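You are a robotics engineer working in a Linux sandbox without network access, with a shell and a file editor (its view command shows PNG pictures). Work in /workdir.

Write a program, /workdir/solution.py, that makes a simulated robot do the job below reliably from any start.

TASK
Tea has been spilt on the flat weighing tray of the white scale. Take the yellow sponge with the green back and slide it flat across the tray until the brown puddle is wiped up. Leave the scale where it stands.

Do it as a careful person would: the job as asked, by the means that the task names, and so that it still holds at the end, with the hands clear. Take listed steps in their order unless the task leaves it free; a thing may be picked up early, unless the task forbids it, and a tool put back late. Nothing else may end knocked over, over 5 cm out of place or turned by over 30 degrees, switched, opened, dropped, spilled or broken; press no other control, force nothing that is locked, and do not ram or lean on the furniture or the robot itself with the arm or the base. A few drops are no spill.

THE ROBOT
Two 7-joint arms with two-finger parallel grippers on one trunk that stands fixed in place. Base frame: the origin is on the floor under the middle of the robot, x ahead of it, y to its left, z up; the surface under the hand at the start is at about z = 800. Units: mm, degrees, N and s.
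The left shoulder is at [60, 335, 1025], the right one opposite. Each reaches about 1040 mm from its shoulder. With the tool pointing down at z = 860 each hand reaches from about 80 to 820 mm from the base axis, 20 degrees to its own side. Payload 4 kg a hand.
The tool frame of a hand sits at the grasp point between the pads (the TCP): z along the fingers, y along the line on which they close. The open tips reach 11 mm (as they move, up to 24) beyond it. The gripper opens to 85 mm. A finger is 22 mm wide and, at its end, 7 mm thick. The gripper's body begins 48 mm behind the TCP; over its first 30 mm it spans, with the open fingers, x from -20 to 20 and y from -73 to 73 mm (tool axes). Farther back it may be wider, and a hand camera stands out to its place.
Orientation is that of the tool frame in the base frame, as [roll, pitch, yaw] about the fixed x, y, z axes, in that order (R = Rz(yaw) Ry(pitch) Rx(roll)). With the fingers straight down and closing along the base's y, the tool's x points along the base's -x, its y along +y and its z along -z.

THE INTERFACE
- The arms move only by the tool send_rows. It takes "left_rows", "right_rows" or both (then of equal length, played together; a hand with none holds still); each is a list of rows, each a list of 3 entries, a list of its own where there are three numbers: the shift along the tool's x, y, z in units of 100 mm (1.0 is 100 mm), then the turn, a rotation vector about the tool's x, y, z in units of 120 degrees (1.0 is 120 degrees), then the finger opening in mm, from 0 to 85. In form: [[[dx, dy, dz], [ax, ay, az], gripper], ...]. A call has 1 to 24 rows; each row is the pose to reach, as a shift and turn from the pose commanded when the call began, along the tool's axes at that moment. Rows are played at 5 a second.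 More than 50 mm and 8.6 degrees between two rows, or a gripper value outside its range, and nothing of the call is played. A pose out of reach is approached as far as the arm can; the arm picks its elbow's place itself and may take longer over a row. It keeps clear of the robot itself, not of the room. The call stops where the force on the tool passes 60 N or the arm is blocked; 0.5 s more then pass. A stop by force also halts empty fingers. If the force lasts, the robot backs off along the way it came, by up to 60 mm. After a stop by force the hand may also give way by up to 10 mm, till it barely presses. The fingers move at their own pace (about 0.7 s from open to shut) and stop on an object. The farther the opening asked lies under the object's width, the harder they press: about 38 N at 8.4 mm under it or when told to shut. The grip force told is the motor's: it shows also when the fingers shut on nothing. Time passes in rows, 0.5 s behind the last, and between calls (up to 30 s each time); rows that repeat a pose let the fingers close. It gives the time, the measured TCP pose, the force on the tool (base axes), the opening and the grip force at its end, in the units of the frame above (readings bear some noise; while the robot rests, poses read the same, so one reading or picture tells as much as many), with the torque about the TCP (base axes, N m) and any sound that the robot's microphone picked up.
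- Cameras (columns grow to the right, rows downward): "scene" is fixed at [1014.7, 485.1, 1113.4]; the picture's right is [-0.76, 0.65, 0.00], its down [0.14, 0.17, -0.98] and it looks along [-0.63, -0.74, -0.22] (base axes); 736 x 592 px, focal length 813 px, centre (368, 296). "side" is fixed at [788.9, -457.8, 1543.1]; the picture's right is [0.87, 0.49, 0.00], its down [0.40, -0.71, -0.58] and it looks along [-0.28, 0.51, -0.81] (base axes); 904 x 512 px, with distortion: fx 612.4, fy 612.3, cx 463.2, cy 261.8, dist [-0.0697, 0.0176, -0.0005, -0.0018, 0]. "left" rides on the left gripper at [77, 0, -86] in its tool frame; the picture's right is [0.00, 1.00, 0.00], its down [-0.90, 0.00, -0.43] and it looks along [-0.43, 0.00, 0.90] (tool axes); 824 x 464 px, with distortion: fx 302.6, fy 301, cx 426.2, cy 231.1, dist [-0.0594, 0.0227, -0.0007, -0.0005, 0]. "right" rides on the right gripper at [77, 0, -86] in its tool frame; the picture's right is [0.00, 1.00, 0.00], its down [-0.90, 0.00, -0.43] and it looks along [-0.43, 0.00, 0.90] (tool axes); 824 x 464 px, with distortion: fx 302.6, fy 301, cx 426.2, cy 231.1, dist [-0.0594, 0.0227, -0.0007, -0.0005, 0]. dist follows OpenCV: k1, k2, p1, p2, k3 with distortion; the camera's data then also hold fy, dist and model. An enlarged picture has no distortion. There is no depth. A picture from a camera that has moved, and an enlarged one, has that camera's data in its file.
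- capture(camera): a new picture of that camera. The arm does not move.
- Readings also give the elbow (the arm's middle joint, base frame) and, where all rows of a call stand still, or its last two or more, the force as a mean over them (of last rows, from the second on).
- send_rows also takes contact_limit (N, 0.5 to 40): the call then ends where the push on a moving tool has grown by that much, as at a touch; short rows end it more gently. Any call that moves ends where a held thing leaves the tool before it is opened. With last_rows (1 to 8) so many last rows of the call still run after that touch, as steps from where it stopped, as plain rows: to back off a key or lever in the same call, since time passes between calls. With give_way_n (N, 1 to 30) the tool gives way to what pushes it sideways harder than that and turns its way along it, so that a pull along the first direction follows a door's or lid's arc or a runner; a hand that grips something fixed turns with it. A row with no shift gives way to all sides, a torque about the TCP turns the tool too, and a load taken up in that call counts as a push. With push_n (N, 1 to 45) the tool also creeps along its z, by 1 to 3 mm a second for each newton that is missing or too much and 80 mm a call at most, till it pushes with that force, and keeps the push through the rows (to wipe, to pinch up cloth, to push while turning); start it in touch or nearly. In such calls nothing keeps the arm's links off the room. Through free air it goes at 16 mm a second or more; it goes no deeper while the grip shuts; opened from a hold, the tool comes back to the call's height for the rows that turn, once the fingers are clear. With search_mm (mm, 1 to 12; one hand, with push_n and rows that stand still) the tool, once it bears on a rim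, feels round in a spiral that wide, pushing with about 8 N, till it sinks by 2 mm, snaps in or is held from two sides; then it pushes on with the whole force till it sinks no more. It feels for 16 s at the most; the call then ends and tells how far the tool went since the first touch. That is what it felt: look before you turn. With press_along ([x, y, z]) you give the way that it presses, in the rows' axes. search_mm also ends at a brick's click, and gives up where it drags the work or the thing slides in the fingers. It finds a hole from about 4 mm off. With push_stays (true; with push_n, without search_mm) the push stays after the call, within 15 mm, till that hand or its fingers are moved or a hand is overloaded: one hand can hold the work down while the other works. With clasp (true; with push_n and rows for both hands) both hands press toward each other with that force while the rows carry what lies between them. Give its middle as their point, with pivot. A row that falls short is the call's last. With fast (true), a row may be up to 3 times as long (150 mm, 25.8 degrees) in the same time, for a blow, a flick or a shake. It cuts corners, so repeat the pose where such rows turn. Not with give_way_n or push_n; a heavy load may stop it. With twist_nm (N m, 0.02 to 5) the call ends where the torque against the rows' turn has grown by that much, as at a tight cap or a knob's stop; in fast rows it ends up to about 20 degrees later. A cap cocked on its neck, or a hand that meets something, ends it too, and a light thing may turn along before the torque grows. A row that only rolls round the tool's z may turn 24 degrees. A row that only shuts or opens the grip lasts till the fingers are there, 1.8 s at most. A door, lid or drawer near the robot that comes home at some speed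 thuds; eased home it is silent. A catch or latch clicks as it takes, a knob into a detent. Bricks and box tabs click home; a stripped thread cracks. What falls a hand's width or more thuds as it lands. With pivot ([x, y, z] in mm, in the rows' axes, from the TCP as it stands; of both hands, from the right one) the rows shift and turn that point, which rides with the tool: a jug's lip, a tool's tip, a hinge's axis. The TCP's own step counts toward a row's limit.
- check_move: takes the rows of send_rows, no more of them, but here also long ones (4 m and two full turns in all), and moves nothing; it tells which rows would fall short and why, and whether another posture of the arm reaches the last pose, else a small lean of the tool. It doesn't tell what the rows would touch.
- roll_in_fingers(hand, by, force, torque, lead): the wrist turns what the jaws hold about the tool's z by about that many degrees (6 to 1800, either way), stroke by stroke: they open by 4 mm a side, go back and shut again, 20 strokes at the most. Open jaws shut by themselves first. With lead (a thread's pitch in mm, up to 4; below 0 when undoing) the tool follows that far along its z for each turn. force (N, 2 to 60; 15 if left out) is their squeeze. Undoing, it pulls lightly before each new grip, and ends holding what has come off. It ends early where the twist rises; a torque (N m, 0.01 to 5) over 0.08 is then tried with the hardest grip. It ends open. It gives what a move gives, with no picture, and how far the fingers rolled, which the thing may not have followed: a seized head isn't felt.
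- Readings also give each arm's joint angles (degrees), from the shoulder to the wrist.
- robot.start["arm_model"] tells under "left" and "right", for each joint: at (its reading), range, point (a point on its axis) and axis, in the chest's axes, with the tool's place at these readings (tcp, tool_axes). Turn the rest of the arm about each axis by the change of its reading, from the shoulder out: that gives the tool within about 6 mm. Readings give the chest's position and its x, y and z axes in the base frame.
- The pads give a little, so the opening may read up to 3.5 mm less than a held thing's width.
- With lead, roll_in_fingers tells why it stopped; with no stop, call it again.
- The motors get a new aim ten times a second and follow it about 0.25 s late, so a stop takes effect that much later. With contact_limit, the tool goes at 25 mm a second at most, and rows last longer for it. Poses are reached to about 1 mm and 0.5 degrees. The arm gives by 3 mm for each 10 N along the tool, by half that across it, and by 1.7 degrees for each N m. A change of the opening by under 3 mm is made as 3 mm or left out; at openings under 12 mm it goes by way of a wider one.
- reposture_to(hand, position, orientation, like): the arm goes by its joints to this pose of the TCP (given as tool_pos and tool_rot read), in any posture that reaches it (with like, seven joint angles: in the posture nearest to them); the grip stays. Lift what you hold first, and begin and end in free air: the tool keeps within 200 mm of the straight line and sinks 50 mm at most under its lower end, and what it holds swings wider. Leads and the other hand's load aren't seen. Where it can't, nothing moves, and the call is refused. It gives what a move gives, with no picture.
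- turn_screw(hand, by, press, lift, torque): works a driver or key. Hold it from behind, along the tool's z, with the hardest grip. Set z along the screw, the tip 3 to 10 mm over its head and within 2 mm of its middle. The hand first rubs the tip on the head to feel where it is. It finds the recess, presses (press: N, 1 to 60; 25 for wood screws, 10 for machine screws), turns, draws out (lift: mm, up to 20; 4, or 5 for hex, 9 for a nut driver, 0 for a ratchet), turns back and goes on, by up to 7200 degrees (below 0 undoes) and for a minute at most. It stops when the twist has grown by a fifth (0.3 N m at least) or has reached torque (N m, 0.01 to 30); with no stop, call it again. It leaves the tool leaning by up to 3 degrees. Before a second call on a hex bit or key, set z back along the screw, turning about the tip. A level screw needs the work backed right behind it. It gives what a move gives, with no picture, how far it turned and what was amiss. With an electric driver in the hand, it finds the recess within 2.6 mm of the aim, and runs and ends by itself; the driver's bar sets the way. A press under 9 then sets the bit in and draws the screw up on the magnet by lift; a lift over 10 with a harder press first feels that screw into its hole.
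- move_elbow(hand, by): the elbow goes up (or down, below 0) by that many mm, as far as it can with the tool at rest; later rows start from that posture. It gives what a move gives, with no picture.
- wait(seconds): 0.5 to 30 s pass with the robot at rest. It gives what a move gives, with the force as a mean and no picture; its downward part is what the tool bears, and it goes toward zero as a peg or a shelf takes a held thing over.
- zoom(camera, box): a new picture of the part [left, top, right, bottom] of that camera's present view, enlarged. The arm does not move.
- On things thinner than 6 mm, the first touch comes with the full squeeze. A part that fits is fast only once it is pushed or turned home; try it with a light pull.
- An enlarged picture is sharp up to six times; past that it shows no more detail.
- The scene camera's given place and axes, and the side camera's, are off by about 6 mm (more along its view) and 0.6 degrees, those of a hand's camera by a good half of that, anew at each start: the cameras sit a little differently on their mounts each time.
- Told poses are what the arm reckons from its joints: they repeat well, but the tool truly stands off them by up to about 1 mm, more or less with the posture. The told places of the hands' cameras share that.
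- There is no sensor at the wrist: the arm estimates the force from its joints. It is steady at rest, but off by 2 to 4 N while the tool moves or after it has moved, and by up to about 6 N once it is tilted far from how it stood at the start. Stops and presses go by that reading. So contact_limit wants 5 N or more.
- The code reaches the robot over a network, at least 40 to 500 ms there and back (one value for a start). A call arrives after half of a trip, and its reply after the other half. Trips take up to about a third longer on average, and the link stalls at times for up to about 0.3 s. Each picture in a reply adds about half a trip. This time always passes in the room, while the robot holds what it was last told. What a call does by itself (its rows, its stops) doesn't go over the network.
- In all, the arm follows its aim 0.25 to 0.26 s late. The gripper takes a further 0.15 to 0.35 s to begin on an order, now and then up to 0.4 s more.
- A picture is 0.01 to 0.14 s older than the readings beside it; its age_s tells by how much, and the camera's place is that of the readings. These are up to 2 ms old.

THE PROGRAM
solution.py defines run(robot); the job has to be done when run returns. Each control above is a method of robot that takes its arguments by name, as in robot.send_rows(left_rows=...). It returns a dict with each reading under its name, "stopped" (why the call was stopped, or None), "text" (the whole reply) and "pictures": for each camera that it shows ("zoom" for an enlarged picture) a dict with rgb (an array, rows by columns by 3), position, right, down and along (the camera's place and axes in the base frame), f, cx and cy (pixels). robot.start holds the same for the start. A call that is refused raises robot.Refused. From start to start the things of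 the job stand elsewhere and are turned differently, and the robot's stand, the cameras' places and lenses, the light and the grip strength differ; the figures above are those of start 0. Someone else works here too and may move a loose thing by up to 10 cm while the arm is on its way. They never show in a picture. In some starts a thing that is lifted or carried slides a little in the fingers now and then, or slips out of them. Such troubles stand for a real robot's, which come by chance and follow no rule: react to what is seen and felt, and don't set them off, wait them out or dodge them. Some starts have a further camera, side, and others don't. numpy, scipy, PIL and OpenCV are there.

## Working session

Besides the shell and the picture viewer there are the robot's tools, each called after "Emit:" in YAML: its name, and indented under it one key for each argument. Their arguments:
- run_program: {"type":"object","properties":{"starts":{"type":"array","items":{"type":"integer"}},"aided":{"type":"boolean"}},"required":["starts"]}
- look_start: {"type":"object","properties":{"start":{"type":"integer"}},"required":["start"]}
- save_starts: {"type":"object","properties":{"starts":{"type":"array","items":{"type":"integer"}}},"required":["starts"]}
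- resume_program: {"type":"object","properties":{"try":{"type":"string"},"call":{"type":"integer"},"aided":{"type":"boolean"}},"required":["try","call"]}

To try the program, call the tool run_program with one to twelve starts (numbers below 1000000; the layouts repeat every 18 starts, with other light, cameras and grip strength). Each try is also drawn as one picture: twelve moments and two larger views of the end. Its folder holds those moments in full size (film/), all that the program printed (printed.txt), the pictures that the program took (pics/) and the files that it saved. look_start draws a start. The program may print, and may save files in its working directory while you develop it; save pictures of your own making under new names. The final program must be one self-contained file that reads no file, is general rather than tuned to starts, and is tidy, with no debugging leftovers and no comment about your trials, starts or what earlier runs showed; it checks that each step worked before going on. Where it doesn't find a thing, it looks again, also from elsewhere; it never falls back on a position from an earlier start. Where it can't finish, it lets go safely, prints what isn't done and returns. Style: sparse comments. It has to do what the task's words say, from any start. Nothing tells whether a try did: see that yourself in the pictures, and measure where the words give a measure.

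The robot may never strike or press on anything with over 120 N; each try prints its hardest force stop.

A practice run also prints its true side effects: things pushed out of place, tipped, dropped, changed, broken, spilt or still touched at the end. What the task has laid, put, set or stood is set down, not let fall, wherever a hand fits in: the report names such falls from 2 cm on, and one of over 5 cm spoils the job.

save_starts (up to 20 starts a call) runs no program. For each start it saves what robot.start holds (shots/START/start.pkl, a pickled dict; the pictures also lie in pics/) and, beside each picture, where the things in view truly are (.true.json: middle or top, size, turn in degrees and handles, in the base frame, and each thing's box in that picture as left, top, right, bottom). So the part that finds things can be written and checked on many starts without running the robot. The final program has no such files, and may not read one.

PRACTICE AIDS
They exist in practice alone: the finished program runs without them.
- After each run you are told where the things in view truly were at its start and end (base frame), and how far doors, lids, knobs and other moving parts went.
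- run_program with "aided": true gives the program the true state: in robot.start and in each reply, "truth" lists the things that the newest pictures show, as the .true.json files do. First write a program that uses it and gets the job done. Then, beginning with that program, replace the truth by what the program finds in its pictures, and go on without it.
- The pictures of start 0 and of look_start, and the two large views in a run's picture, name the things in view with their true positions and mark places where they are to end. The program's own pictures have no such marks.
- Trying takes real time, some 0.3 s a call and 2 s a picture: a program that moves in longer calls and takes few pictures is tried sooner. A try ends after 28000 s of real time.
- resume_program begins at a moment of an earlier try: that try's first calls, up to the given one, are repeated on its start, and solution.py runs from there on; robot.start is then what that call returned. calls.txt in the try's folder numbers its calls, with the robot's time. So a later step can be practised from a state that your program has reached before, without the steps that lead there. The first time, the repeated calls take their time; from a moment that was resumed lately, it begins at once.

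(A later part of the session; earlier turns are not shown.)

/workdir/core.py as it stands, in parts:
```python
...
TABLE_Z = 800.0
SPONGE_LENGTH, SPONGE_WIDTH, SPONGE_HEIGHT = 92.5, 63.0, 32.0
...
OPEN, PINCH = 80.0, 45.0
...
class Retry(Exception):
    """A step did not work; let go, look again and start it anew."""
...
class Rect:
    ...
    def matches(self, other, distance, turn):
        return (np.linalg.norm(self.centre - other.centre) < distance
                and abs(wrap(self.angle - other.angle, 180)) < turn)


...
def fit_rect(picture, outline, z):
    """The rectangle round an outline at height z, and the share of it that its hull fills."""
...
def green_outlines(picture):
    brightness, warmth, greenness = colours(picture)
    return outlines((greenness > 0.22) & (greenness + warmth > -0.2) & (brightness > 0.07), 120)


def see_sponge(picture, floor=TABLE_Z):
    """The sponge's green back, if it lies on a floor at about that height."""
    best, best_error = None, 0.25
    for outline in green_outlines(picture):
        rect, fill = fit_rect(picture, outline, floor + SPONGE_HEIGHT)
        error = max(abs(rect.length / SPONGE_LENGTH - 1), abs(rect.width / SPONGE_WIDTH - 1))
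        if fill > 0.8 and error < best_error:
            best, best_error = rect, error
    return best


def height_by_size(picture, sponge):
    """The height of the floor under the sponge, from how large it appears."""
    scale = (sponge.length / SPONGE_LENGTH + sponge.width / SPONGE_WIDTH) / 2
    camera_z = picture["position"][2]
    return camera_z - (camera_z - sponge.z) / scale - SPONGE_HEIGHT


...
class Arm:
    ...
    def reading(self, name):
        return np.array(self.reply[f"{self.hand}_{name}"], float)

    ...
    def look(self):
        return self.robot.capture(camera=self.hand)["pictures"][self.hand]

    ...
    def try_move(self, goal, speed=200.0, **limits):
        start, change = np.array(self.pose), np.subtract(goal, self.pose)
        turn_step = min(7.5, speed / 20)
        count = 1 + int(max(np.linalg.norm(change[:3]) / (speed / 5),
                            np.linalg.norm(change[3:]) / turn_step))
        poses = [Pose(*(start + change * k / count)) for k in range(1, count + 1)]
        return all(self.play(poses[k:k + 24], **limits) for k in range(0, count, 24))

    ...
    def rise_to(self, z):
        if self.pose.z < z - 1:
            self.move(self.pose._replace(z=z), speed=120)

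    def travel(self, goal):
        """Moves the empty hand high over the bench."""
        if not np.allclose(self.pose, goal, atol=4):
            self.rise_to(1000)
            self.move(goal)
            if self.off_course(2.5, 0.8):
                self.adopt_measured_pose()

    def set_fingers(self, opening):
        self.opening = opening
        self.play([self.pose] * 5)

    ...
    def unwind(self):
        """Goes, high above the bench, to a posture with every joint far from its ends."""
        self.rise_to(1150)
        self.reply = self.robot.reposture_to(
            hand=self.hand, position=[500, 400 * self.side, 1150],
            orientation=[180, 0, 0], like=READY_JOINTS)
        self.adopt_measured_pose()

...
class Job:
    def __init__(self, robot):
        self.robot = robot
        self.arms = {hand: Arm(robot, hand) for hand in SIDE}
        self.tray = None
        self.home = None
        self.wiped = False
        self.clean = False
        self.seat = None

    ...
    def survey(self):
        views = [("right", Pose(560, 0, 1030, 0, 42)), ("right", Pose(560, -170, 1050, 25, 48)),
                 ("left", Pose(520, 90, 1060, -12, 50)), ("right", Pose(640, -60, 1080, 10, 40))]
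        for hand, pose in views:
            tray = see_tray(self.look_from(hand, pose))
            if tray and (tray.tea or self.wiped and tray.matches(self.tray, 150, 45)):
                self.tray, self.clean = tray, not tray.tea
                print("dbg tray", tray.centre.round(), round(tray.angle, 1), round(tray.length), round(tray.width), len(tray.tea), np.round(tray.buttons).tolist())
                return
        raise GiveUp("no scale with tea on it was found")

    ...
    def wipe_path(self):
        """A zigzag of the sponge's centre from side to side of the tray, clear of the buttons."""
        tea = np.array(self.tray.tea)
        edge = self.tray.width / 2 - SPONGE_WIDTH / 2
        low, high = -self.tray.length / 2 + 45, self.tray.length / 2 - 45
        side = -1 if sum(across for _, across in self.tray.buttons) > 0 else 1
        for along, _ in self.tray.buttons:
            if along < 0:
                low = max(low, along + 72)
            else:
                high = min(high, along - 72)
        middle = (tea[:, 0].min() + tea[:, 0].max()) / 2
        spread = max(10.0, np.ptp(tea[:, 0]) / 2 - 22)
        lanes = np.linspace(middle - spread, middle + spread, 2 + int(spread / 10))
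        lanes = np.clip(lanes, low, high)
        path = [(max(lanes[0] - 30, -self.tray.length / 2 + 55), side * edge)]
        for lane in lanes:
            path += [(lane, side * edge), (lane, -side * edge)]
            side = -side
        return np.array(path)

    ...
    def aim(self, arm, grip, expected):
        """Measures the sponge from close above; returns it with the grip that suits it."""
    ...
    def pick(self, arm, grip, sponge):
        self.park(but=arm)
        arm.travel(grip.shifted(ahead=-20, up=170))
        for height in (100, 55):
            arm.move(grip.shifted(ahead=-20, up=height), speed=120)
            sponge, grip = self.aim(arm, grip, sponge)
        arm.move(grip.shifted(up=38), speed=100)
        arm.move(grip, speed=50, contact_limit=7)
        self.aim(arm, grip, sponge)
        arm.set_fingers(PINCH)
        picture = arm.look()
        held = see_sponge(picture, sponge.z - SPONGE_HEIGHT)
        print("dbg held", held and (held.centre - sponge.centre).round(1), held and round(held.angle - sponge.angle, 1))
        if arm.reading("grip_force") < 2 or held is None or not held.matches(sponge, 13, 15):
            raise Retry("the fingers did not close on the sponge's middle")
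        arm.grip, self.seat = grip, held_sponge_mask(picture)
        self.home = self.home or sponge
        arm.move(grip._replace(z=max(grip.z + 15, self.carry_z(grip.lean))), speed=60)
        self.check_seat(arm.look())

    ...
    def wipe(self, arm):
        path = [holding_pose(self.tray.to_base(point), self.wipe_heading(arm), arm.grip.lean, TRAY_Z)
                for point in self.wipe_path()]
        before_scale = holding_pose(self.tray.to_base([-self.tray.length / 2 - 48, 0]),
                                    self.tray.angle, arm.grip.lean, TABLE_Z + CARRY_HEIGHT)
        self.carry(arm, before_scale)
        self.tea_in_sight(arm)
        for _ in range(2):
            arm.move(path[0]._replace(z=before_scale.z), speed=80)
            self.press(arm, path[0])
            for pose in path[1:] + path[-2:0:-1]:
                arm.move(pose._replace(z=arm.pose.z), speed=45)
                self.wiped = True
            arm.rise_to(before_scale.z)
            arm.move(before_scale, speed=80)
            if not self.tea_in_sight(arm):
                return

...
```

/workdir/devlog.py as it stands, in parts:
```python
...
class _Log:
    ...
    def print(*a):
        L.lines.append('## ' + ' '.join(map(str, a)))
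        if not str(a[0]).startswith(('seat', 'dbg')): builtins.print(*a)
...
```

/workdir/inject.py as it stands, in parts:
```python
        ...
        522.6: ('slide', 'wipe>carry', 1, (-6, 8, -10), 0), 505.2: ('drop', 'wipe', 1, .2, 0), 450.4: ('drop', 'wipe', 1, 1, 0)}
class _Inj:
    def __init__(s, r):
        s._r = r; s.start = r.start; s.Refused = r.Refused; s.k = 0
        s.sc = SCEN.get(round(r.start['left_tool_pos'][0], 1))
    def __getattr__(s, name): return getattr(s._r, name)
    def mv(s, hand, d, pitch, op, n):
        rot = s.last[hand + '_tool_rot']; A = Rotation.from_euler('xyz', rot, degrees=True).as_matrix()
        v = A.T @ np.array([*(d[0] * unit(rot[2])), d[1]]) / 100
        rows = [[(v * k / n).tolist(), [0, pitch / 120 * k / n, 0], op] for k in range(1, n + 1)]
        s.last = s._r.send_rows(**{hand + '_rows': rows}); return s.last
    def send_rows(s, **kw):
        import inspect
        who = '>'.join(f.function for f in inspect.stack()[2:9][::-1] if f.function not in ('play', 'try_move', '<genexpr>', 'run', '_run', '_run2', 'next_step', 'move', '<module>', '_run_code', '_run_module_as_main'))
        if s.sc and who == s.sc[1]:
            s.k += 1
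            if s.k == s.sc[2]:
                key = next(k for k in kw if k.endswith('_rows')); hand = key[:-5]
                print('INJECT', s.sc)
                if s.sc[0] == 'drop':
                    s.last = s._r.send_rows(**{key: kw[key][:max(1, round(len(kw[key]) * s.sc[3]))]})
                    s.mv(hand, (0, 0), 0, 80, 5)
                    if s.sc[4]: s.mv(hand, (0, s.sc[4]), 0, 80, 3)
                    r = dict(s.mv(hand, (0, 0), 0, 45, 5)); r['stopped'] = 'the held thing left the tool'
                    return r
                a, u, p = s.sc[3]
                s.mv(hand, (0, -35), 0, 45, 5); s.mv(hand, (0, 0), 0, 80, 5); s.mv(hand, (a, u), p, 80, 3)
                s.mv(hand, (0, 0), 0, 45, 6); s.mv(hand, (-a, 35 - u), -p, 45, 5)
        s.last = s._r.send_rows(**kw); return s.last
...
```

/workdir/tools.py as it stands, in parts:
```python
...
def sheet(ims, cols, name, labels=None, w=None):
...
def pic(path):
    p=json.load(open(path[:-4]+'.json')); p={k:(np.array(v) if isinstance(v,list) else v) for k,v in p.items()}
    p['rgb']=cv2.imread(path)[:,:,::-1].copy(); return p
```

View /workdir/runs/009_start111/film.png

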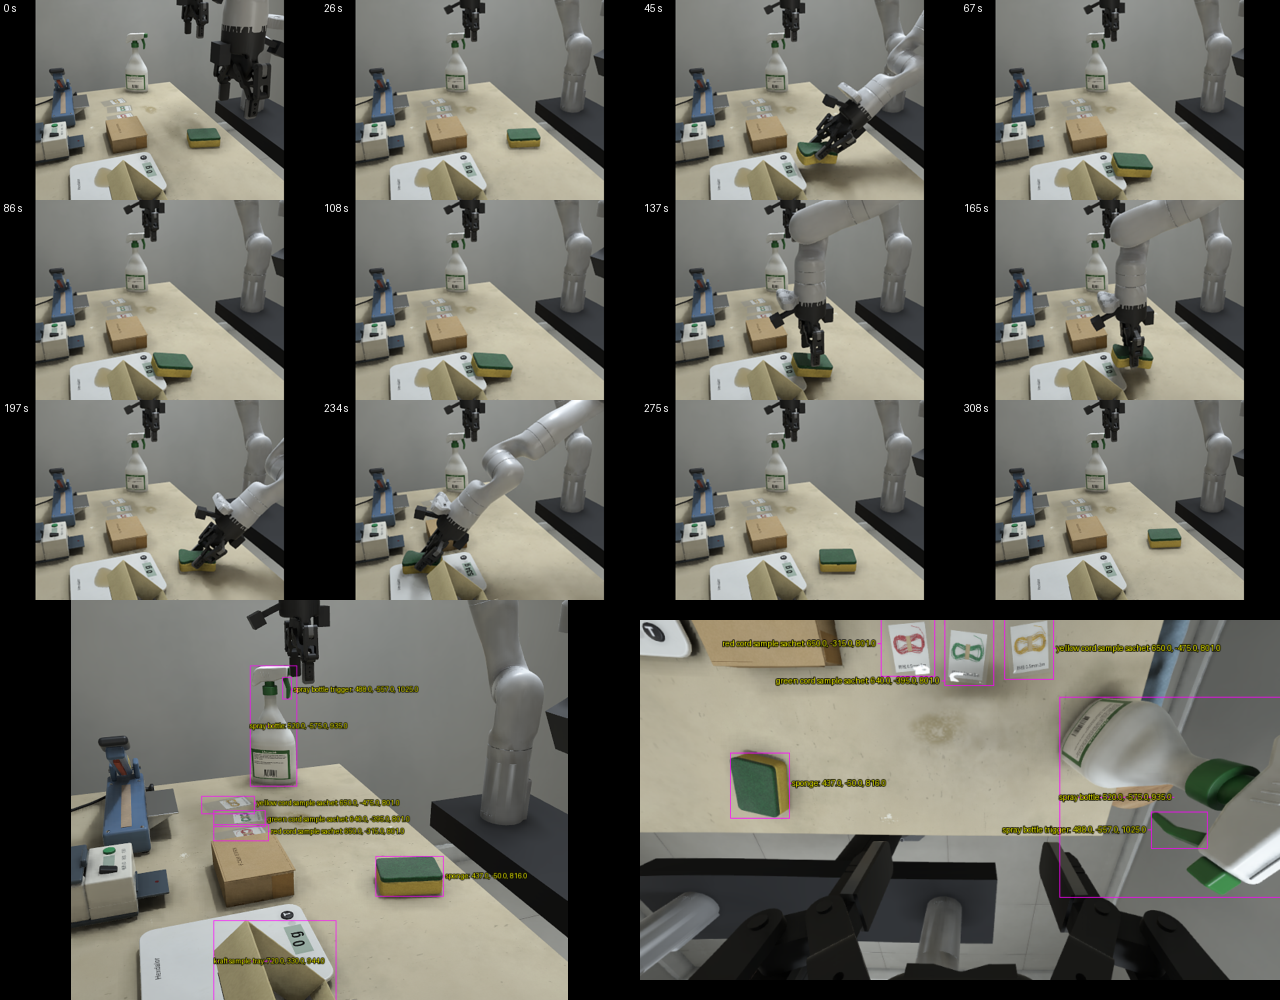

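```bash
cd /workdir && grep -n -A14 "INJECT" runs/009_start111/log.txt | cut -c1-120 | head -5; sed -n '38,62p' runs/009_start111/log.txt | cut -c1-130; cat > /tmp/d.py <<'EOF'
import sys; sys.path.insert(0,'/workdir')
from tools import *
from core import *
ims=[];labs=[]
for f in sorted(glob.glob('runs/009_start111/pics/*_left.png'))[7:22]:
    p=pic(f)
    o=max(green_outlines(p),key=cv2.contourArea); r,fill=fit_rect(p,o,832)
    s=see_sponge(p)
    print(f[-12:],p['position'].round(),r.centre.round(),round(r.angle,1),round(r.length),round(r.width),round(fill,2),bool(s),round(height_by_size(p,r),1))
    if p['position'][2]<935 and len(ims)<2: ims.append(p['rgb']);labs.append(f[-12:])
fs=[f for f in sorted(glob.glob('runs/009_start114/pics/*_right.png')) if abs(pic(f)['position'][2]-1145)<5]
for f in (fs[2],fs[-1]): ims.append(cv2.resize(pic(f)['rgb'][0:232,220:632],None,fx=2,fy=2));labs.append('114 '+f[-13:])
sheet(ims,2,'viz/chk3.png',labs,w=640)
EOF
python3 /tmp/d.py
```

```text
34:## INJECT ('drop', 'wipe', 1, 0.2, 0)
35-29 send_rows left wipe t=51.8 p=[588.5, 62.5, 864.5] r=[179.8, -40.3, -3.5] F=[-2.1, 0.4, -1.9] w=45.2 g=0.8 j=[53, 3
36-## Trying again: the sponge slipped out of the fingers.
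37-30 send_rows left let_go>release>set_fingers t=53.3 p=[589.2, 62.2, 863.8] r=[179.8, -40.3, -3.6] F=[-2.4, 0.4, -2.4]
38-31 send_rows left let_go>release>rise_to t=54.9 p=[588.6, 62.2, 925.2] r=[-179.5, -40.1, -3.9] F=[-3.4, 1.1, -4.4] w=
31 send_rows left let_go>release>rise_to t=54.9 p=[588.6, 62.2, 925.2] r=[-179.5, -40.1, -3.9] F=[-3.4, 1.1, -4.4] w=80.0 g=0.0 j=
32 send_rows left park>travel>rise_to t=56.3 p=[589.7, 61.1, 1000.3] r=[-179.5, -40.1, -4.0] F=[-3.3, 2.1, -5.2] w=80.0 g=0.0 j=[3
33 send_rows left park>park>travel t=59.0 p=[501.0, 399.6, 1080.4] r=[-179.9, 0.1, -0.2] F=[-2.9, 1.4, -2.4] w=80.0 g=0.0 j=[-18, 
34 send_rows right survey>look_from>travel t=62.5 p=[562.0, -1.2, 1029.9] r=[179.7, -42.1, 0.2] F=[2.4, -1.0, -0.9] w=80.3 g=0.0 j
35 capture right survey>look_from>look 
## dbg tray [723.  51.] -0.1 218 169 201 [[-83.0, -54.0]]
36 capture right find_sponge>look 
37 send_rows right park>park>travel t=66.6 p=[500.7, -398.8, 1080.9] r=[179.7, -0.1, -0.1] F=[1.8, -1.5, 0.2] w=80.3 g=0.0 j=[-22,
38 check_move left relocate>can_reach every row is in reach
39 send_rows left relocate>pick>travel t=69.1 p=[563.1, 65.3, 995.1] r=[-179.6, 0.0, -1.4] F=[-2.0, 3.1, -2.3] w=80.0 g=0.1 j=[19,
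40 send_rows left relocate>pick t=70.2 p=[562.3, 65.5, 925.6] r=[-179.7, 0.2, -1.5] F=[-1.1, 0.4, -0.3] w=80.0 g=0.0 j=[19, 42, -1
41 capture left relocate>pick>aim>look 
42 send_rows left relocate>pick t=71.4 p=[569.7, 63.6, 886.2] r=[-179.8, 0.2, -3.2] F=[-3.0, 1.2, -2.4] w=80.0 g=0.0 j=[19, 45, -1
43 capture left relocate>pick>aim>look 
44 send_rows left relocate>pick t=72.5 p=[591.5, 63.4, 868.4] r=[-179.7, 0.3, -3.2] F=[-0.3, 3.8, -2.2] w=80.0 g=0.0 j=[19, 48, -1
45 send_rows left relocate>pick t=74.6 p=[591.1, 63.4, 831.4] r=[-179.8, 0.2, -3.2] F=[-1.6, 2.3, -0.1] w=80.0 g=0.1 j=[18, 51, -1
46 capture left relocate>pick>aim>look 
## Trying again: the sponge is no longer where it was.
47 send_rows left park>travel>rise_to t=77.0 p=[590.7, 62.2, 999.8] r=[-179.8, 0.1, -3.2] F=[-4.0, 2.6, -3.6] w=80.0 g=0.1 j=[19, 
48 send_rows left park>park>travel t=79.4 p=[501.3, 399.6, 1081.7] r=[-179.8, 0.0, -0.3] F=[-0.5, 2.3, -1.6] w=80.0 g=0.0 j=[-19, 
49 send_rows right survey>look_from>travel t=82.9 p=[562.1, -0.7, 1029.9] r=[179.7, -42.3, -0.1] F=[1.8, -3.0, 0.4] w=80.3 g=0.0 j
50 capture right survey>look_from>look 
## dbg tray [724.  51.] -0.2 219 169 217 [[-84.0, -54.0]]
51 capture right find_sponge>look 
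52 send_rows right park>park>travel t=86.5 p=[500.7, -400.9, 1080.3] r=[-180.0, -0.1, -0.3] F=[0.1, -0.6, 0.7] w=80.0 g=0.0 j=[-22
033_left.png [544.  52. 983.] [584.  57.] -1.9 126 83 0.88 False 838.6
052_left.png [ 640.   63. 1011.] [588.  63.] -3.2 88 70 0.93 True 805.7
054_left.png [647.  59. 972.] [588.  63.] -3.0 86 72 0.92 True 805.2
058_left.png [669.  59. 917.] [587.  63.] 87.1 79 78 0.88 True 803.8
070_left.png [ 639.   63. 1011.] [588.  63.] -1.9 88 70 0.93 True 805.9
072_left.png [647.  60. 972.] [588.  63.] -3.2 86 72 0.92 True 805.3
076_left.png [667.  58. 916.] [587.  63.] 86.9 79 78 0.88 True 803.7
088_left.png [ 640.   62. 1010.] [588.  63.] -2.3 88 70 0.93 True 805.6
091_left.png [647.  58. 972.] [588.  63.] -3.3 86 72 0.92 True 805.1
094_left.png [668.  58. 915.] [587.  63.] 87.1 79 78 0.88 True 803.5
106_left.png [ 640.   62. 1011.] [588.  63.] -3.4 88 70 0.93 True 805.9
108_left.png [647.  59. 972.] [588.  63.] -3.3 86 72 0.92 True 805.2
112_left.png [667.  58. 917.] [587.  64.] 86.6 79 79 0.88 False 804.1
124_left.png [ 638.   62. 1011.] [588.  63.] -3.4 88 70 0.93 True 805.6
126_left.png [646.  58. 972.] [588.  64.] -3.5 86 72 0.92 True 805.1
```

View /workdir/viz/chk3.png

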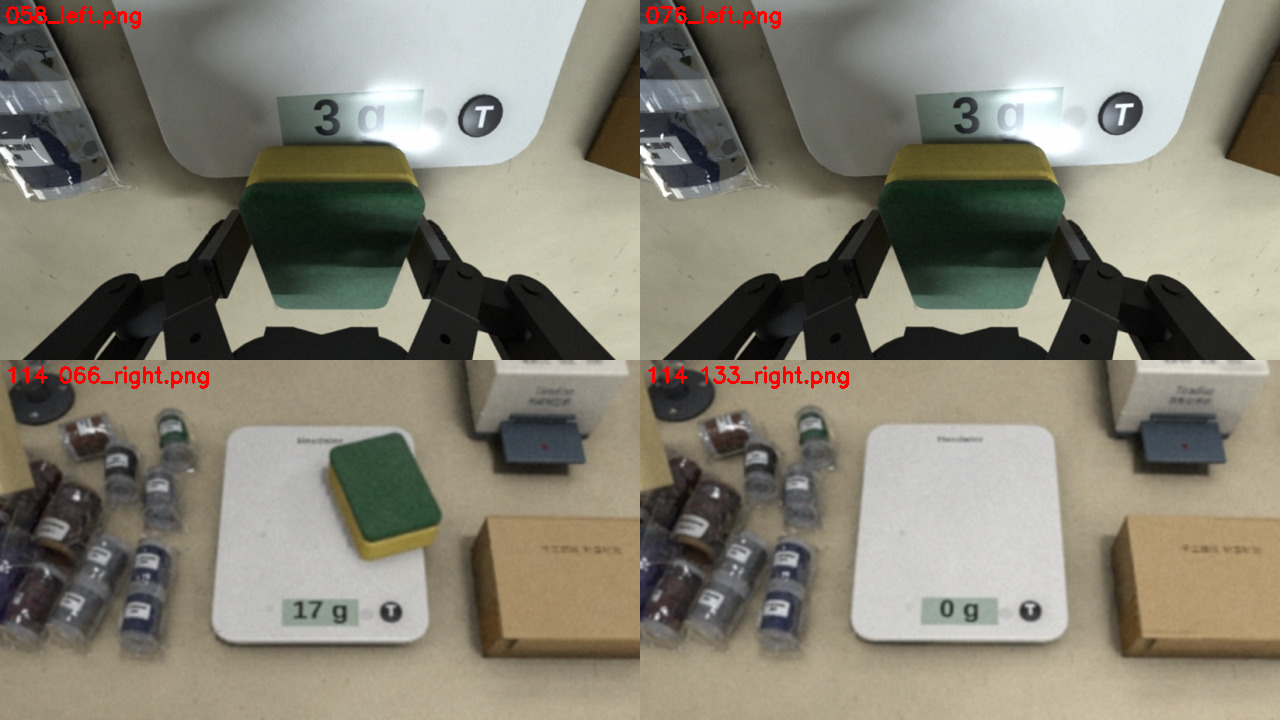

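```bash
cd /workdir && python3 - <<'EOF'
s=open('core.py').read()
def rep(a,b):
    global s
    assert s.count(a)==1,(s.count(a),a)
    s=s.replace(a,b)
rep('''def see_sponge(picture, floor=TABLE_Z):
    """The sponge's green back, if it lies on a floor at about that height."""
    best, best_error = None, 0.25
''','''def see_sponge(picture, floor=TABLE_Z, tolerance=0.3):
    """The sponge's green back, if it lies on a floor at about that height."""
    best, best_error = None, tolerance
''')
rep('''        if fill > 0.8 and error < best_error:''','''        if fill > 1.1 - tolerance and error < best_error:''')
rep('''        self.aim(arm, grip, sponge)
        arm.set_fingers(PINCH)
        picture = arm.look()
        held = see_sponge(picture, sponge.z - SPONGE_HEIGHT)
        print("dbg held", held and (held.centre - sponge.centre).round(1), held and round(held.angle - sponge.angle, 1))
        if arm.reading("grip_force") < 2 or held is None or not held.matches(sponge, 13, 15):
            raise Retry("the fingers did not close on the sponge's middle")
''','''        if not still_there(arm.look(), sponge):
            raise Retry("the sponge is not between the fingers")
        arm.set_fingers(PINCH)
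        picture = arm.look()
        if arm.reading("grip_force") < 2 or not still_there(picture, sponge):
            raise Retry("the fingers did not close on the sponge's middle")
''')
rep('''def height_by_size(''','''def still_there(picture, sponge):
    """Seen from very close, a tilted sponge looks misshapen, so only its centre counts."""
    now = see_sponge(picture, sponge.z - SPONGE_HEIGHT, tolerance=0.5)
    print("dbg there", now and ((now.centre - sponge.centre).round(1).tolist(), round(now.length), round(now.width)))
    return now is not None and np.linalg.norm(now.centre - sponge.centre) < 15


def height_by_size(''')
rep('''    def travel(self, goal):
        """Moves the empty hand high over the bench."""
        if not np.allclose(self.pose, goal, atol=4):
            self.rise_to(1000)
''','''    def withdraw(self, z):
        """Lifts the empty hand toward that height, as far as the arm's reach allows."""
        if self.pose.z < z - 1:
            self.try_move(self.pose._replace(x=min(self.pose.x, 680), z=z), speed=120)
            if self.reply["stopped"] or self.pose.z < 940:
                raise Retry(f"the {self.hand} hand could not be lifted")

    def travel(self, goal):
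        """Moves the empty hand high over the bench."""
        if not np.allclose(self.pose, goal, atol=4):
            self.withdraw(1000)
''')
rep('''        self.rise_to(1150)
''','''        self.withdraw(1150)
''')
rep('''        self.tray = None
        self.home = None
''','''        self.tray = None
        self.spill = None
        self.home = None
''')
rep('''            if tray and (tray.tea or self.wiped and tray.matches(self.tray, 150, 45)):
                self.tray, self.clean = tray, not tray.tea
''','''            if tray and (tray.tea or self.tray and tray.matches(self.tray, 150, 45)):
                self.tray, self.spill = tray, self.spill or tray.tea
                self.clean = self.wiped and not tray.tea
''')
rep('''        tea = np.array(self.tray.tea)
''','''        tea = np.array(self.spill + self.tray.tea)
''')
rep('''speed=45)
                self.wiped = True
''','''speed=45)
            self.wiped = True
''')
open('core.py','w').write(s)
s=open('inject.py').read()
i=s.index('SCEN'); j=s.index('class _Inj')
s=s[:i]+'''SCEN = {505.2: ('drop', 'wipe', 1, .2, 0), 434.8: ('drop', 'wipe', 5, .8, 40), 537.0: ('drop', 'wipe', 1, .35, 40),
        454.9: ('drop', 'wipe', 1, .3, 40), 447.1: ('drop', 'wipe', 1, .55, 30), 462.8: ('drop', 'wipe', 1, .45, 40)}
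'''+s[j:]
open('inject.py','w').write(s)
EOF
cat core.py devlog.py inject.py > solution.py; python3 -c "import solution"
cat > /tmp/e.py <<'EOF'
import sys; sys.path.insert(0,'/workdir')
from tools import *
import core, core_v1
from multiprocessing import Pool
def one(f):
    p=pic(f)
    a=core_v1.see_sponge(p); b=core.see_sponge(p)
    d=lambda t: t and (t.centre.round().tolist(),round(t.length),round(t.width))
    return f,p['position'].round().tolist(),d(a),d(b)
fs=sorted(glob.glob('runs/00[789]_*/pics/*t.png'))
with Pool(4) as P: R=P.map(one,fs)
print(len(R))
D=[r for r in R if r[2]!=r[3]]
print(len(D))
for r in D[:25]: print(r)
EOF
python3 /tmp/e.py
```

```text
628
22
('runs/007_start2/pics/056_left.png', [569.0, 58.0, 977.0], None, ([575.0, 60.0], 117, 77))
('runs/007_start7/pics/030_left.png', [535.0, 98.0, 977.0], None, ([534.0, 92.0], 117, 76))
('runs/008_start216/pics/054_left.png', [563.0, -2.0, 978.0], None, ([566.0, -4.0], 118, 78))
('runs/008_start224/pics/025_right.png', [478.0, -70.0, 978.0], None, ([480.0, -64.0], 120, 77))
('runs/008_start225/pics/052_right.png', [515.0, -52.0, 979.0], None, ([520.0, -52.0], 117, 75))
('runs/008_start226/pics/056_right.png', [552.0, -58.0, 978.0], None, ([559.0, -60.0], 119, 77))
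('runs/008_start227/pics/131_left.png', [586.0, -20.0, 947.0], None, ([495.0, 9.0], 119, 76))
('runs/008_start231/pics/057_left.png', [605.0, 44.0, 982.0], None, ([646.0, 48.0], 113, 79))
('runs/009_start100/pics/057_right.png', [511.0, 8.0, 978.0], None, ([515.0, 13.0], 119, 77))
('runs/009_start106/pics/062_left.png', [545.0, 4.0, 984.0], None, ([586.0, 6.0], 118, 79))
('runs/009_start106/pics/128_left.png', [546.0, 5.0, 983.0], None, ([587.0, 6.0], 118, 79))
('runs/009_start106/pics/164_left.png', [547.0, 5.0, 983.0], None, ([587.0, 4.0], 118, 79))
('runs/009_start106/pics/192_left.png', [586.0, -20.0, 947.0], None, ([493.0, 8.0], 119, 76))
('runs/009_start111/pics/112_left.png', [667.0, 58.0, 917.0], None, ([587.0, 64.0], 79, 79))
('runs/009_start111/pics/161_left.png', [511.0, 50.0, 978.0], None, ([517.0, 50.0], 116, 75))
('runs/009_start112/pics/052_right.png', [516.0, -48.0, 978.0], None, ([522.0, -49.0], 119, 77))
('runs/009_start112/pics/088_right.png', [518.0, -46.0, 978.0], None, ([523.0, -47.0], 119, 77))
('runs/009_start114/pics/027_right.png', [479.0, 251.0, 976.0], None, ([480.0, 257.0], 120, 79))
('runs/009_start114/pics/094_right.png', [840.0, -52.0, 979.0], None, ([845.0, -49.0], 117, 76))
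('runs/009_start114/pics/121_left.png', [690.0, -27.0, 948.0], None, ([593.0, -1.0], 120, 76))
('runs/009_start115/pics/040_left.png', [646.0, 48.0, 982.0], None, ([674.0, 53.0], 117, 76))
('runs/009_start115/pics/077_left.png', [646.0, 48.0, 982.0], None, ([675.0, 53.0], 118, 77))
```

Emit:
run_program:
  starts: [111,102,103,115,117,114]

```text
start 111: the program ran to its end; ended at 190 s after 128 calls; force stops 0; side effects: none; picture: runs/010_start111/film.png
truly, at the start (base frame, mm): sponge middle [439.0, -52.0, 816.0]; jade blue cord spool middle [703.0, 309.0, 922.0], turned -90.0 degrees; whale-fall blue cord spool middle [703.0, 339.0, 922.0], turned -90.0 degrees; kraft sample tray middle [720.0, 330.0, 944.0], turned -90.0 degrees; navy twin pack middle [662.0, 190.0, 814.0], turned -93.0 degrees; moonlight blue cord spool middle [732.0, 338.0, 956.0], turned -90.0 degrees; slate twin pack middle [670.0, 236.0, 814.0], turned -110.0 degrees; prussian blue cord spool middle [703.0, 368.0, 922.0], turned -90.0 degrees; wrapped striped spool middle [657.0, 282.0, 813.0], turned -106.0 degrees; wave blue cord spool middle [732.0, 368.0, 956.0], turned -90.0 degrees; iceland blue cord spool middle [703.0, 398.0, 922.0], turned -90.0 degrees; wrapped purple cone middle [688.0, 315.0, 815.0], turned -100.0 degrees; sea blue cord spool middle [732.0, 397.0, 956.0], turned -90.0 degrees; wrapped red and teal spool middle [721.0, 274.0, 818.0], turned -103.0 degrees; bench scale tare button middle [644.0, -5.0, 819.0], slid to -0.0 (shut 0.0, open 2.0); purple twin pack middle [703.0, 351.0, 814.0], turned -110.0 degrees
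truly, at the end (base frame, mm): sponge middle [438.0, -49.0, 816.0]; spray bottle trigger middle [488.0, -557.0, 1025.0], turned to -0.0 degrees (shut 0.0, open 20.0); spray bottle middle [520.0, -575.0, 935.0], turned -30.0 degrees; iceland blue cord spool middle [703.0, 398.0, 922.0], turned -90.0 degrees; prussian blue cord spool middle [703.0, 368.0, 922.0], turned -90.0 degrees; sea blue cord spool middle [732.0, 397.0, 956.0], turned -90.0 degrees; whale-fall blue cord spool middle [703.0, 339.0, 922.0], turned -90.0 degrees; wave blue cord spool middle [732.0, 368.0, 956.0], turned -90.0 degrees; moonlight blue cord spool middle [732.0, 338.0, 956.0], turned -90.0 degrees; jade blue cord spool middle [703.0, 309.0, 922.0], turned -90.0 degrees; kraft sample tray middle [720.0, 330.0, 944.0], turned -90.0 degrees; wrapped dusky rose spool middle [650.0, 408.0, 815.0], turned -17.0 degrees; green cord sample sachet middle [640.0, -395.0, 801.0], turned -96.0 degrees; yellow cord sample sachet middle [650.0, -475.0, 801.0], turned -81.0 degrees; red cord sample sachet middle [650.0, -315.0, 801.0], turned -86.0 degrees; wrapped lilac spool middle [627.0, 541.0, 814.0], turned 174.0 degrees
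truly, parts that move: bench scale tare button slides from 0 (shut) to 2 (open) mm: -0 at the start, -0 to -0 on the way, -0 at the end; mailing box lid turns from 0 (shut) to 115 (open) degrees: -0 at the start, -0 to -0 on the way, -0 at the end; spray bottle trigger turns from 0 (shut) to 20 (open) degrees: -0 at the start, -0 to -0 on the way, -0 at the end; sealer arm turns from 0 (shut) to 24 (open) degrees: -0 at the start, -0 to -0 on the way, -0 at the end; sealer timer dial turns from -90 (shut) to 90 (open) degrees: -90 at the start, -90 to -90 on the way, -90 at the end; printer power switch turns from -12 (shut) to 12 (open) degrees: -12 at the start, -12 to -12 on the way, -12 at the end; print button slides from 0 (shut) to 2 (open) mm: -0 at the start, -0 to -0 on the way, -0 at the end; printer lid turns from 0 (shut) to 105 (open) degrees: -0 at the start, -0 to -0 on the way, -0 at the end
INJECT ('drop', 'wipe', 1, 0.2, 0)
Trying again: the left hand did not arrive (the held thing left the tool).
While setting the sponge down: the sponge slipped out of the fingers.
The tea is wiped up and the sponge is back in its place.

start 102: the program ran to its end; ended at 272 s after 163 calls; force stops 0; side effects: none; picture: runs/010_start102/film.png
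truly, at the start (base frame, mm): sponge middle [584.0, 76.0, 816.0]; mailing box lid middle [756.0, -250.0, 842.0], turned to -0.0 degrees (shut 0.0, open 115.0); kraft mailing box middle [765.0, -250.0, 821.0], turned -90.0 degrees; bench scale tare button middle [744.0, -105.0, 819.0], slid to -0.0 (shut 0.0, open 2.0); red cord sample sachet middle [750.0, -415.0, 801.0], turned -86.0 degrees; jade blue cord spool middle [803.0, 209.0, 922.0], turned -90.0 degrees; whale-fall blue cord spool middle [803.0, 239.0, 922.0], turned -90.0 degrees; green cord sample sachet middle [740.0, -495.0, 801.0], turned -96.0 degrees; wrapped striped spool middle [757.0, 182.0, 813.0], turned -106.0 degrees; prussian blue cord spool middle [803.0, 268.0, 922.0], turned -90.0 degrees; navy twin pack middle [762.0, 90.0, 814.0], turned -93.0 degrees; kraft sample tray middle [820.0, 230.0, 944.0], turned -90.0 degrees; slate twin pack middle [770.0, 137.0, 814.0], turned -110.0 degrees; moonlight blue cord spool middle [832.0, 238.0, 956.0], turned -90.0 degrees; iceland blue cord spool middle [803.0, 298.0, 922.0], turned -90.0 degrees; wrapped purple cone middle [788.0, 216.0, 815.0], turned -100.0 degrees
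truly, at the end (base frame, mm): sponge middle [584.0, 75.0, 816.0]; spray bottle trigger middle [588.0, -657.0, 1025.0], turned to -0.0 degrees (shut 0.0, open 20.0); wrapped lilac spool middle [727.0, 442.0, 814.0], turned 174.0 degrees; spray bottle middle [620.0, -675.0, 935.0], turned -30.0 degrees; iceland blue cord spool middle [803.0, 298.0, 922.0], turned -90.0 degrees; prussian blue cord spool middle [803.0, 268.0, 922.0], turned -90.0 degrees; wrapped coral spool middle [738.0, 486.0, 814.0], turned 72.0 degrees; sea blue cord spool middle [832.0, 297.0, 956.0], turned -90.0 degrees; red cord sample sachet middle [750.0, -415.0, 801.0], turned -86.0 degrees; green cord sample sachet middle [740.0, -495.0, 801.0], turned -96.0 degrees; wrapped dusky rose spool middle [749.0, 308.0, 815.0], turned -17.0 degrees; wave blue cord spool middle [832.0, 268.0, 956.0], turned -90.0 degrees; whale-fall blue cord spool middle [803.0, 239.0, 922.0], turned -90.0 degrees; mailing box lid middle [756.0, -250.0, 842.0], turned to -0.0 degrees (shut 0.0, open 115.0); moonlight blue cord spool middle [832.0, 238.0, 956.0], turned -90.0 degrees; jade blue cord spool middle [803.0, 209.0, 922.0], turned -90.0 degrees
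truly, parts that move: mailing box lid turns from 0 (shut) to 115 (open) degrees: -0 at the start, -0 to -0 on the way, -0 at the end; bench scale tare button slides from 0 (shut) to 2 (open) mm: -0 at the start, -0 to -0 on the way, -0 at the end; spray bottle trigger turns from 0 (shut) to 20 (open) degrees: -0 at the start, -0 to -0 on the way, -0 at the end; printer power switch turns from -12 (shut) to 12 (open) degrees: -12 at the start, -12 to -12 on the way, -12 at the end
INJECT ('drop', 'wipe', 5, 0.8, 40)
Trying again: the sponge slipped out of the fingers.
The tea is wiped up and the sponge is back in its place.

start 103: the program ran to its end; ended at 183 s after 142 calls; force stops 0; side effects: none; picture: runs/010_start103/film.png
truly, at the start (base frame, mm): sponge middle [570.0, -193.0, 816.0]; jade blue cord spool middle [753.0, 209.0, 922.0], turned -90.0 degrees; navy twin pack middle [712.0, 90.0, 814.0], turned -93.0 degrees; slate twin pack middle [720.0, 136.0, 814.0], turned -110.0 degrees; whale-fall blue cord spool middle [753.0, 239.0, 922.0], turned -90.0 degrees; wrapped striped spool middle [707.0, 182.0, 813.0], turned -106.0 degrees; kraft sample tray middle [770.0, 230.0, 944.0], turned -90.0 degrees; moonlight blue cord spool middle [782.0, 238.0, 956.0], turned -90.0 degrees; prussian blue cord spool middle [753.0, 268.0, 922.0], turned -90.0 degrees; wrapped purple cone middle [738.0, 215.0, 815.0], turned -100.0 degrees; wave blue cord spool middle [782.0, 268.0, 956.0], turned -90.0 degrees; bench scale tare button middle [694.0, -105.0, 819.0], slid to -0.0 (shut 0.0, open 2.0); iceland blue cord spool middle [753.0, 298.0, 922.0], turned -90.0 degrees; wrapped red and teal spool middle [771.0, 174.0, 818.0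], turned -103.0 degrees; mailing box lid middle [706.0, -250.0, 842.0], turned to -0.0 degrees (shut 0.0, open 115.0); sea blue cord spool middle [782.0, 297.0, 956.0], turned -90.0 degrees
truly, at the end (base frame, mm): sponge middle [568.0, -194.0, 816.0]; iceland blue cord spool middle [753.0, 298.0, 922.0], turned -90.0 degrees; wrapped lilac spool middle [677.0, 441.0, 814.0], turned 174.0 degrees; sea blue cord spool middle [782.0, 297.0, 956.0], turned -90.0 degrees; prussian blue cord spool middle [753.0, 268.0, 922.0], turned -90.0 degrees; wave blue cord spool middle [782.0, 268.0, 956.0], turned -90.0 degrees; wrapped coral spool middle [688.0, 486.0, 814.0], turned 72.0 degrees; red cord sample sachet middle [700.0, -415.0, 801.0], turned -86.0 degrees; spray bottle middle [570.0, -675.0, 935.0], turned -30.0 degrees; whale-fall blue cord spool middle [753.0, 239.0, 922.0], turned -90.0 degrees; green cord sample sachet middle [690.0, -495.0, 801.0], turned -96.0 degrees; wrapped dusky rose spool middle [700.0, 308.0, 815.0], turned -17.0 degrees; mailing box lid middle [706.0, -250.0, 842.0], turned to -0.0 degrees (shut 0.0, open 115.0); moonlight blue cord spool middle [782.0, 238.0, 956.0], turned -90.0 degrees; kraft sample tray middle [770.0, 230.0, 944.0], turned -90.0 degrees; jade blue cord spool middle [753.0, 209.0, 922.0], turned -90.0 degrees
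truly, parts that move: bench scale tare button slides from 0 (shut) to 2 (open) mm: -0 at the start, -0 to -0 on the way, -0 at the end; mailing box lid turns from 0 (shut) to 115 (open) degrees: -0 at the start, -0 to -0 on the way, -0 at the end; printer lid turns from 0 (shut) to 105 (open) degrees: -0 at the start, -0 to -0 on the way, -0 at the end
INJECT ('drop', 'wipe', 1, 0.35, 40)
Trying again: the sponge slipped out of the fingers.
The tea is wiped up and the sponge is back in its place.

start 115: the program ran to its end; ended at 237 s after 150 calls; force stops 0; side effects: none; picture: runs/010_start115/film.png
truly, at the start (base frame, mm): sponge middle [536.0, 99.0, 816.0]; mailing box lid middle [756.0, -150.0, 842.0], turned to -0.0 degrees (shut 0.0, open 115.0); bench scale tare button middle [744.0, -5.0, 819.0], slid to -0.0 (shut 0.0, open 2.0); jade blue cord spool middle [803.0, 309.0, 922.0], turned -90.0 degrees; whale-fall blue cord spool middle [803.0, 339.0, 922.0], turned -90.0 degrees; kraft mailing box middle [765.0, -150.0, 821.0], turned -90.0 degrees; prussian blue cord spool middle [803.0, 368.0, 922.0], turned -90.0 degrees; iceland blue cord spool middle [803.0, 398.0, 922.0], turned -90.0 degrees; kraft sample tray middle [820.0, 330.0, 944.0], turned -90.0 degrees; moonlight blue cord spool middle [832.0, 338.0, 956.0], turned -90.0 degrees; wave blue cord spool middle [832.0, 368.0, 956.0], turned -90.0 degrees; wrapped striped spool middle [757.0, 282.0, 813.0], turned -106.0 degrees; sea blue cord spool middle [832.0, 397.0, 956.0], turned -90.0 degrees; wrapped dusky rose spool middle [749.0, 408.0, 815.0], turned -17.0 degrees; wrapped purple cone middle [788.0, 316.0, 815.0], turned -100.0 degrees; slate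 twin pack middle [770.0, 237.0, 814.0], turned -110.0 degrees
truly, at the end (base frame, mm): sponge middle [537.0, 104.0, 816.0]; spray bottle trigger middle [588.0, -557.0, 1025.0], turned to -0.0 degrees (shut 0.0, open 20.0); spray bottle middle [620.0, -575.0, 935.0], turned -30.0 degrees; iceland blue cord spool middle [803.0, 398.0, 922.0], turned -90.0 degrees; prussian blue cord spool middle [803.0, 368.0, 922.0], turned -90.0 degrees; whale-fall blue cord spool middle [803.0, 339.0, 922.0], turned -90.0 degrees; jade blue cord spool middle [803.0, 309.0, 922.0], turned -90.0 degrees; sea blue cord spool middle [832.0, 397.0, 956.0], turned -90.0 degrees; wave blue cord spool middle [832.0, 368.0, 956.0], turned -90.0 degrees; moonlight blue cord spool middle [832.0, 338.0, 956.0], turned -90.0 degrees; kraft sample tray middle [820.0, 330.0, 944.0], turned -90.0 degrees; wrapped dusky rose spool middle [749.0, 408.0, 815.0], turned -17.0 degrees; wrapped lilac spool middle [727.0, 542.0, 814.0], turned 174.0 degrees; red cord sample sachet middle [750.0, -315.0, 801.0], turned -86.0 degrees; wrapped striped spool middle [757.0, 282.0, 813.0], turned -106.0 degrees; wrapped purple cone middle [788.0, 316.0, 815.0], turned -100.0 degrees
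truly, parts that move: mailing box lid turns from 0 (shut) to 115 (open) degrees: -0 at the start, -0 to -0 on the way, -0 at the end; bench scale tare button slides from 0 (shut) to 2 (open) mm: -0 at the start, -0 to -0 on the way, -0 at the end; spray bottle trigger turns from 0 (shut) to 20 (open) degrees: -0 at the start, -0 to -0 on the way, -0 at the end; printer power switch turns from -12 (shut) to 12 (open) degrees: -12 at the start, -12 to -12 on the way, -12 at the end; print button slides from 0 (shut) to 2 (open) mm: -0 at the start, -0 to -0 on the way, -0 at the end; printer lid turns from 0 (shut) to 105 (open) degrees: -0 at the start, -0 to -0 on the way, -0 at the end
INJECT ('drop', 'wipe', 1, 0.3, 40)
Trying again: the sponge slipped out of the fingers.
The tea is wiped up and the sponge is back in its place.

start 117: the program ran to its end; ended at 286 s after 173 calls; force stops 0; side effects: none; picture: runs/010_start117/film.png
truly, at the start (base frame, mm): sponge middle [407.0, -20.0, 816.0]; mailing box lid middle [656.0, -250.0, 842.0], turned to -0.0 degrees (shut 0.0, open 115.0); kraft mailing box middle [665.0, -250.0, 821.0], turned -90.0 degrees; bench scale tare button middle [644.0, -105.0, 819.0], slid to -0.0 (shut 0.0, open 2.0); red cord sample sachet middle [650.0, -415.0, 801.0], turned -86.0 degrees; jade blue cord spool middle [703.0, 209.0, 922.0], turned -90.0 degrees; whale-fall blue cord spool middle [703.0, 239.0, 922.0], turned -90.0 degrees; kraft sample tray middle [720.0, 230.0, 944.0], turned -90.0 degrees; moonlight blue cord spool middle [732.0, 238.0, 956.0], turned -90.0 degrees; prussian blue cord spool middle [703.0, 268.0, 922.0], turned -90.0 degrees; green cord sample sachet middle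 [640.0, -495.0, 801.0], turned -96.0 degrees; wave blue cord spool middle [732.0, 268.0, 956.0], turned -90.0 degrees; navy twin pack middle [662.0, 90.0, 814.0], turned -93.0 degrees; wrapped striped spool middle [657.0, 182.0, 813.0], turned -106.0 degrees; slate twin pack middle [670.0, 136.0, 814.0], turned -110.0 degrees; sea blue cord spool middle [732.0, 297.0, 956.0], turned -90.0 degrees
truly, at the end (base frame, mm): sponge middle [408.0, -21.0, 816.0]; spray bottle trigger middle [488.0, -657.0, 1025.0], turned to -0.0 degrees (shut 0.0, open 20.0); prussian blue cord spool middle [703.0, 268.0, 922.0], turned -90.0 degrees; wrapped lilac spool middle [627.0, 441.0, 814.0], turned 174.0 degrees; whale-fall blue cord spool middle [703.0, 239.0, 922.0], turned -90.0 degrees; moonlight blue cord spool middle [732.0, 238.0, 956.0], turned -90.0 degrees; wrapped coral spool middle [638.0, 486.0, 814.0], turned 72.0 degrees; red cord sample sachet middle [650.0, -415.0, 801.0], turned -86.0 degrees; kraft sample tray middle [720.0, 230.0, 944.0], turned -90.0 degrees; wrapped dusky rose spool middle [650.0, 308.0, 815.0], turned -17.0 degrees; jade blue cord spool middle [703.0, 209.0, 922.0], turned -90.0 degrees; mailing box lid middle [656.0, -250.0, 842.0], turned to -0.0 degrees (shut 0.0, open 115.0); green cord sample sachet middle [640.0, -495.0, 801.0], turned -96.0 degrees; clear pack of orange cord middle [687.0, 414.0, 815.0], turned -90.0 degrees; spray bottle middle [520.0, -675.0, 935.0], turned -30.0 degrees; kraft mailing box middle [665.0, -250.0, 821.0], turned -90.0 degrees
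truly, parts that move: mailing box lid turns from 0 (shut) to 115 (open) degrees: -0 at the start, -0 to -0 on the way, -0 at the end; bench scale tare button slides from 0 (shut) to 2 (open) mm: -0 at the start, -0 to -0 on the way, -0 at the end; spray bottle trigger turns from 0 (shut) to 20 (open) degrees: -0 at the start, -0 to -0 on the way, -0 at the end; printer power switch turns from -12 (shut) to 12 (open) degrees: -12 at the start, -12 to -12 on the way, -12 at the end; print button slides from 0 (shut) to 2 (open) mm: -0 at the start, -0 to -0 on the way, -0 at the end; printer lid turns from 0 (shut) to 105 (open) degrees: -0 at the start, -0 to -0 on the way, -0 at the end
INJECT ('drop', 'wipe', 1, 0.55, 30)
Trying again: the sponge slipped out of the fingers.
The tea is wiped up and the sponge is back in its place.

start 114: the program ran to its end; ended at 228 s after 147 calls; force stops 0; side effects: none; picture: runs/010_start114/film.png
truly, at the start (base frame, mm): sponge middle [481.0, 255.0, 816.0]; whale-fall blue cord spool middle [803.0, 289.0, 922.0], turned -90.0 degrees; jade blue cord spool middle [803.0, 259.0, 922.0], turned -90.0 degrees; prussian blue cord spool middle [803.0, 318.0, 922.0], turned -90.0 degrees; iceland blue cord spool middle [803.0, 348.0, 922.0], turned -90.0 degrees; wrapped dusky rose spool middle [750.0, 358.0, 815.0], turned -17.0 degrees; wrapped striped spool middle [757.0, 232.0, 813.0], turned -106.0 degrees; kraft sample tray middle [820.0, 280.0, 944.0], turned -90.0 degrees; moonlight blue cord spool middle [832.0, 288.0, 956.0], turned -90.0 degrees; wave blue cord spool middle [832.0, 318.0, 956.0], turned -90.0 degrees; sea blue cord spool middle [832.0, 347.0, 956.0], turned -90.0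 degrees; wrapped purple cone middle [788.0, 265.0, 815.0], turned -100.0 degrees; slate twin pack middle [770.0, 186.0, 814.0], turned -110.0 degrees; mailing box lid middle [756.0, -200.0, 842.0], turned to -0.0 degrees (shut 0.0, open 115.0); navy twin pack middle [762.0, 140.0, 814.0], turned -93.0 degrees; wrapped plum spool middle [796.0, 346.0, 815.0], turned -111.0 degrees
truly, at the end (base frame, mm): sponge middle [482.0, 251.0, 816.0]; spray bottle trigger middle [588.0, -607.0, 1025.0], turned to -0.0 degrees (shut 0.0, open 20.0); spray bottle middle [620.0, -625.0, 935.0], turned -30.0 degrees; iceland blue cord spool middle [803.0, 348.0, 922.0], turned -90.0 degrees; prussian blue cord spool middle [803.0, 318.0, 922.0], turned -90.0 degrees; sea blue cord spool middle [832.0, 347.0, 956.0], turned -90.0 degrees; whale-fall blue cord spool middle [803.0, 289.0, 922.0], turned -90.0 degrees; wrapped lilac spool middle [727.0, 491.0, 814.0], turned 174.0 degrees; green cord sample sachet middle [740.0, -445.0, 801.0], turned -96.0 degrees; wave blue cord spool middle [832.0, 318.0, 956.0], turned -90.0 degrees; wrapped dusky rose spool middle [750.0, 358.0, 815.0], turned -17.0 degrees; red cord sample sachet middle [750.0, -365.0, 801.0], turned -86.0 degrees; jade blue cord spool middle [803.0, 259.0, 922.0], turned -90.0 degrees; moonlight blue cord spool middle [832.0, 288.0, 956.0], turned -90.0 degrees; kraft sample tray middle [820.0, 280.0, 944.0], turned -90.0 degrees; wrapped coral spool middle [738.0, 536.0, 814.0], turned 72.0 degrees
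truly, parts that move: mailing box lid turns from 0 (shut) to 115 (open) degrees: -0 at the start, -0 to -0 on the way, -0 at the end; bench scale tare button slides from 0 (shut) to 2 (open) mm: -0 at the start, -0 to -0 on the way, -0 at the end; spray bottle trigger turns from 0 (shut) to 20 (open) degrees: -0 at the start, -0 to -0 on the way, -0 at the end; printer power switch turns from -12 (shut) to 12 (open) degrees: -12 at the start, -12 to -12 on the way, -12 at the end; print button slides from 0 (shut) to 2 (open) mm: -0 at the start, -0 to -0 on the way, -0 at the end; printer lid turns from 0 (shut) to 105 (open) degrees: -0 at the start, -0 to -0 on the way, -0 at the end
INJECT ('drop', 'wipe', 1, 0.45, 40)
Trying again: the sponge slipped out of the fingers.
Trying again: the right hand could not be lifted.
Trying again: the right hand could not be lifted.
Trying again: the right hand could not be lifted.
Trying again: the right hand could not be lifted.
Trying again: the right hand could not be lifted.
Trying again: the right hand could not be lifted.
The tea is wiped up and the sponge is back in its place.
```

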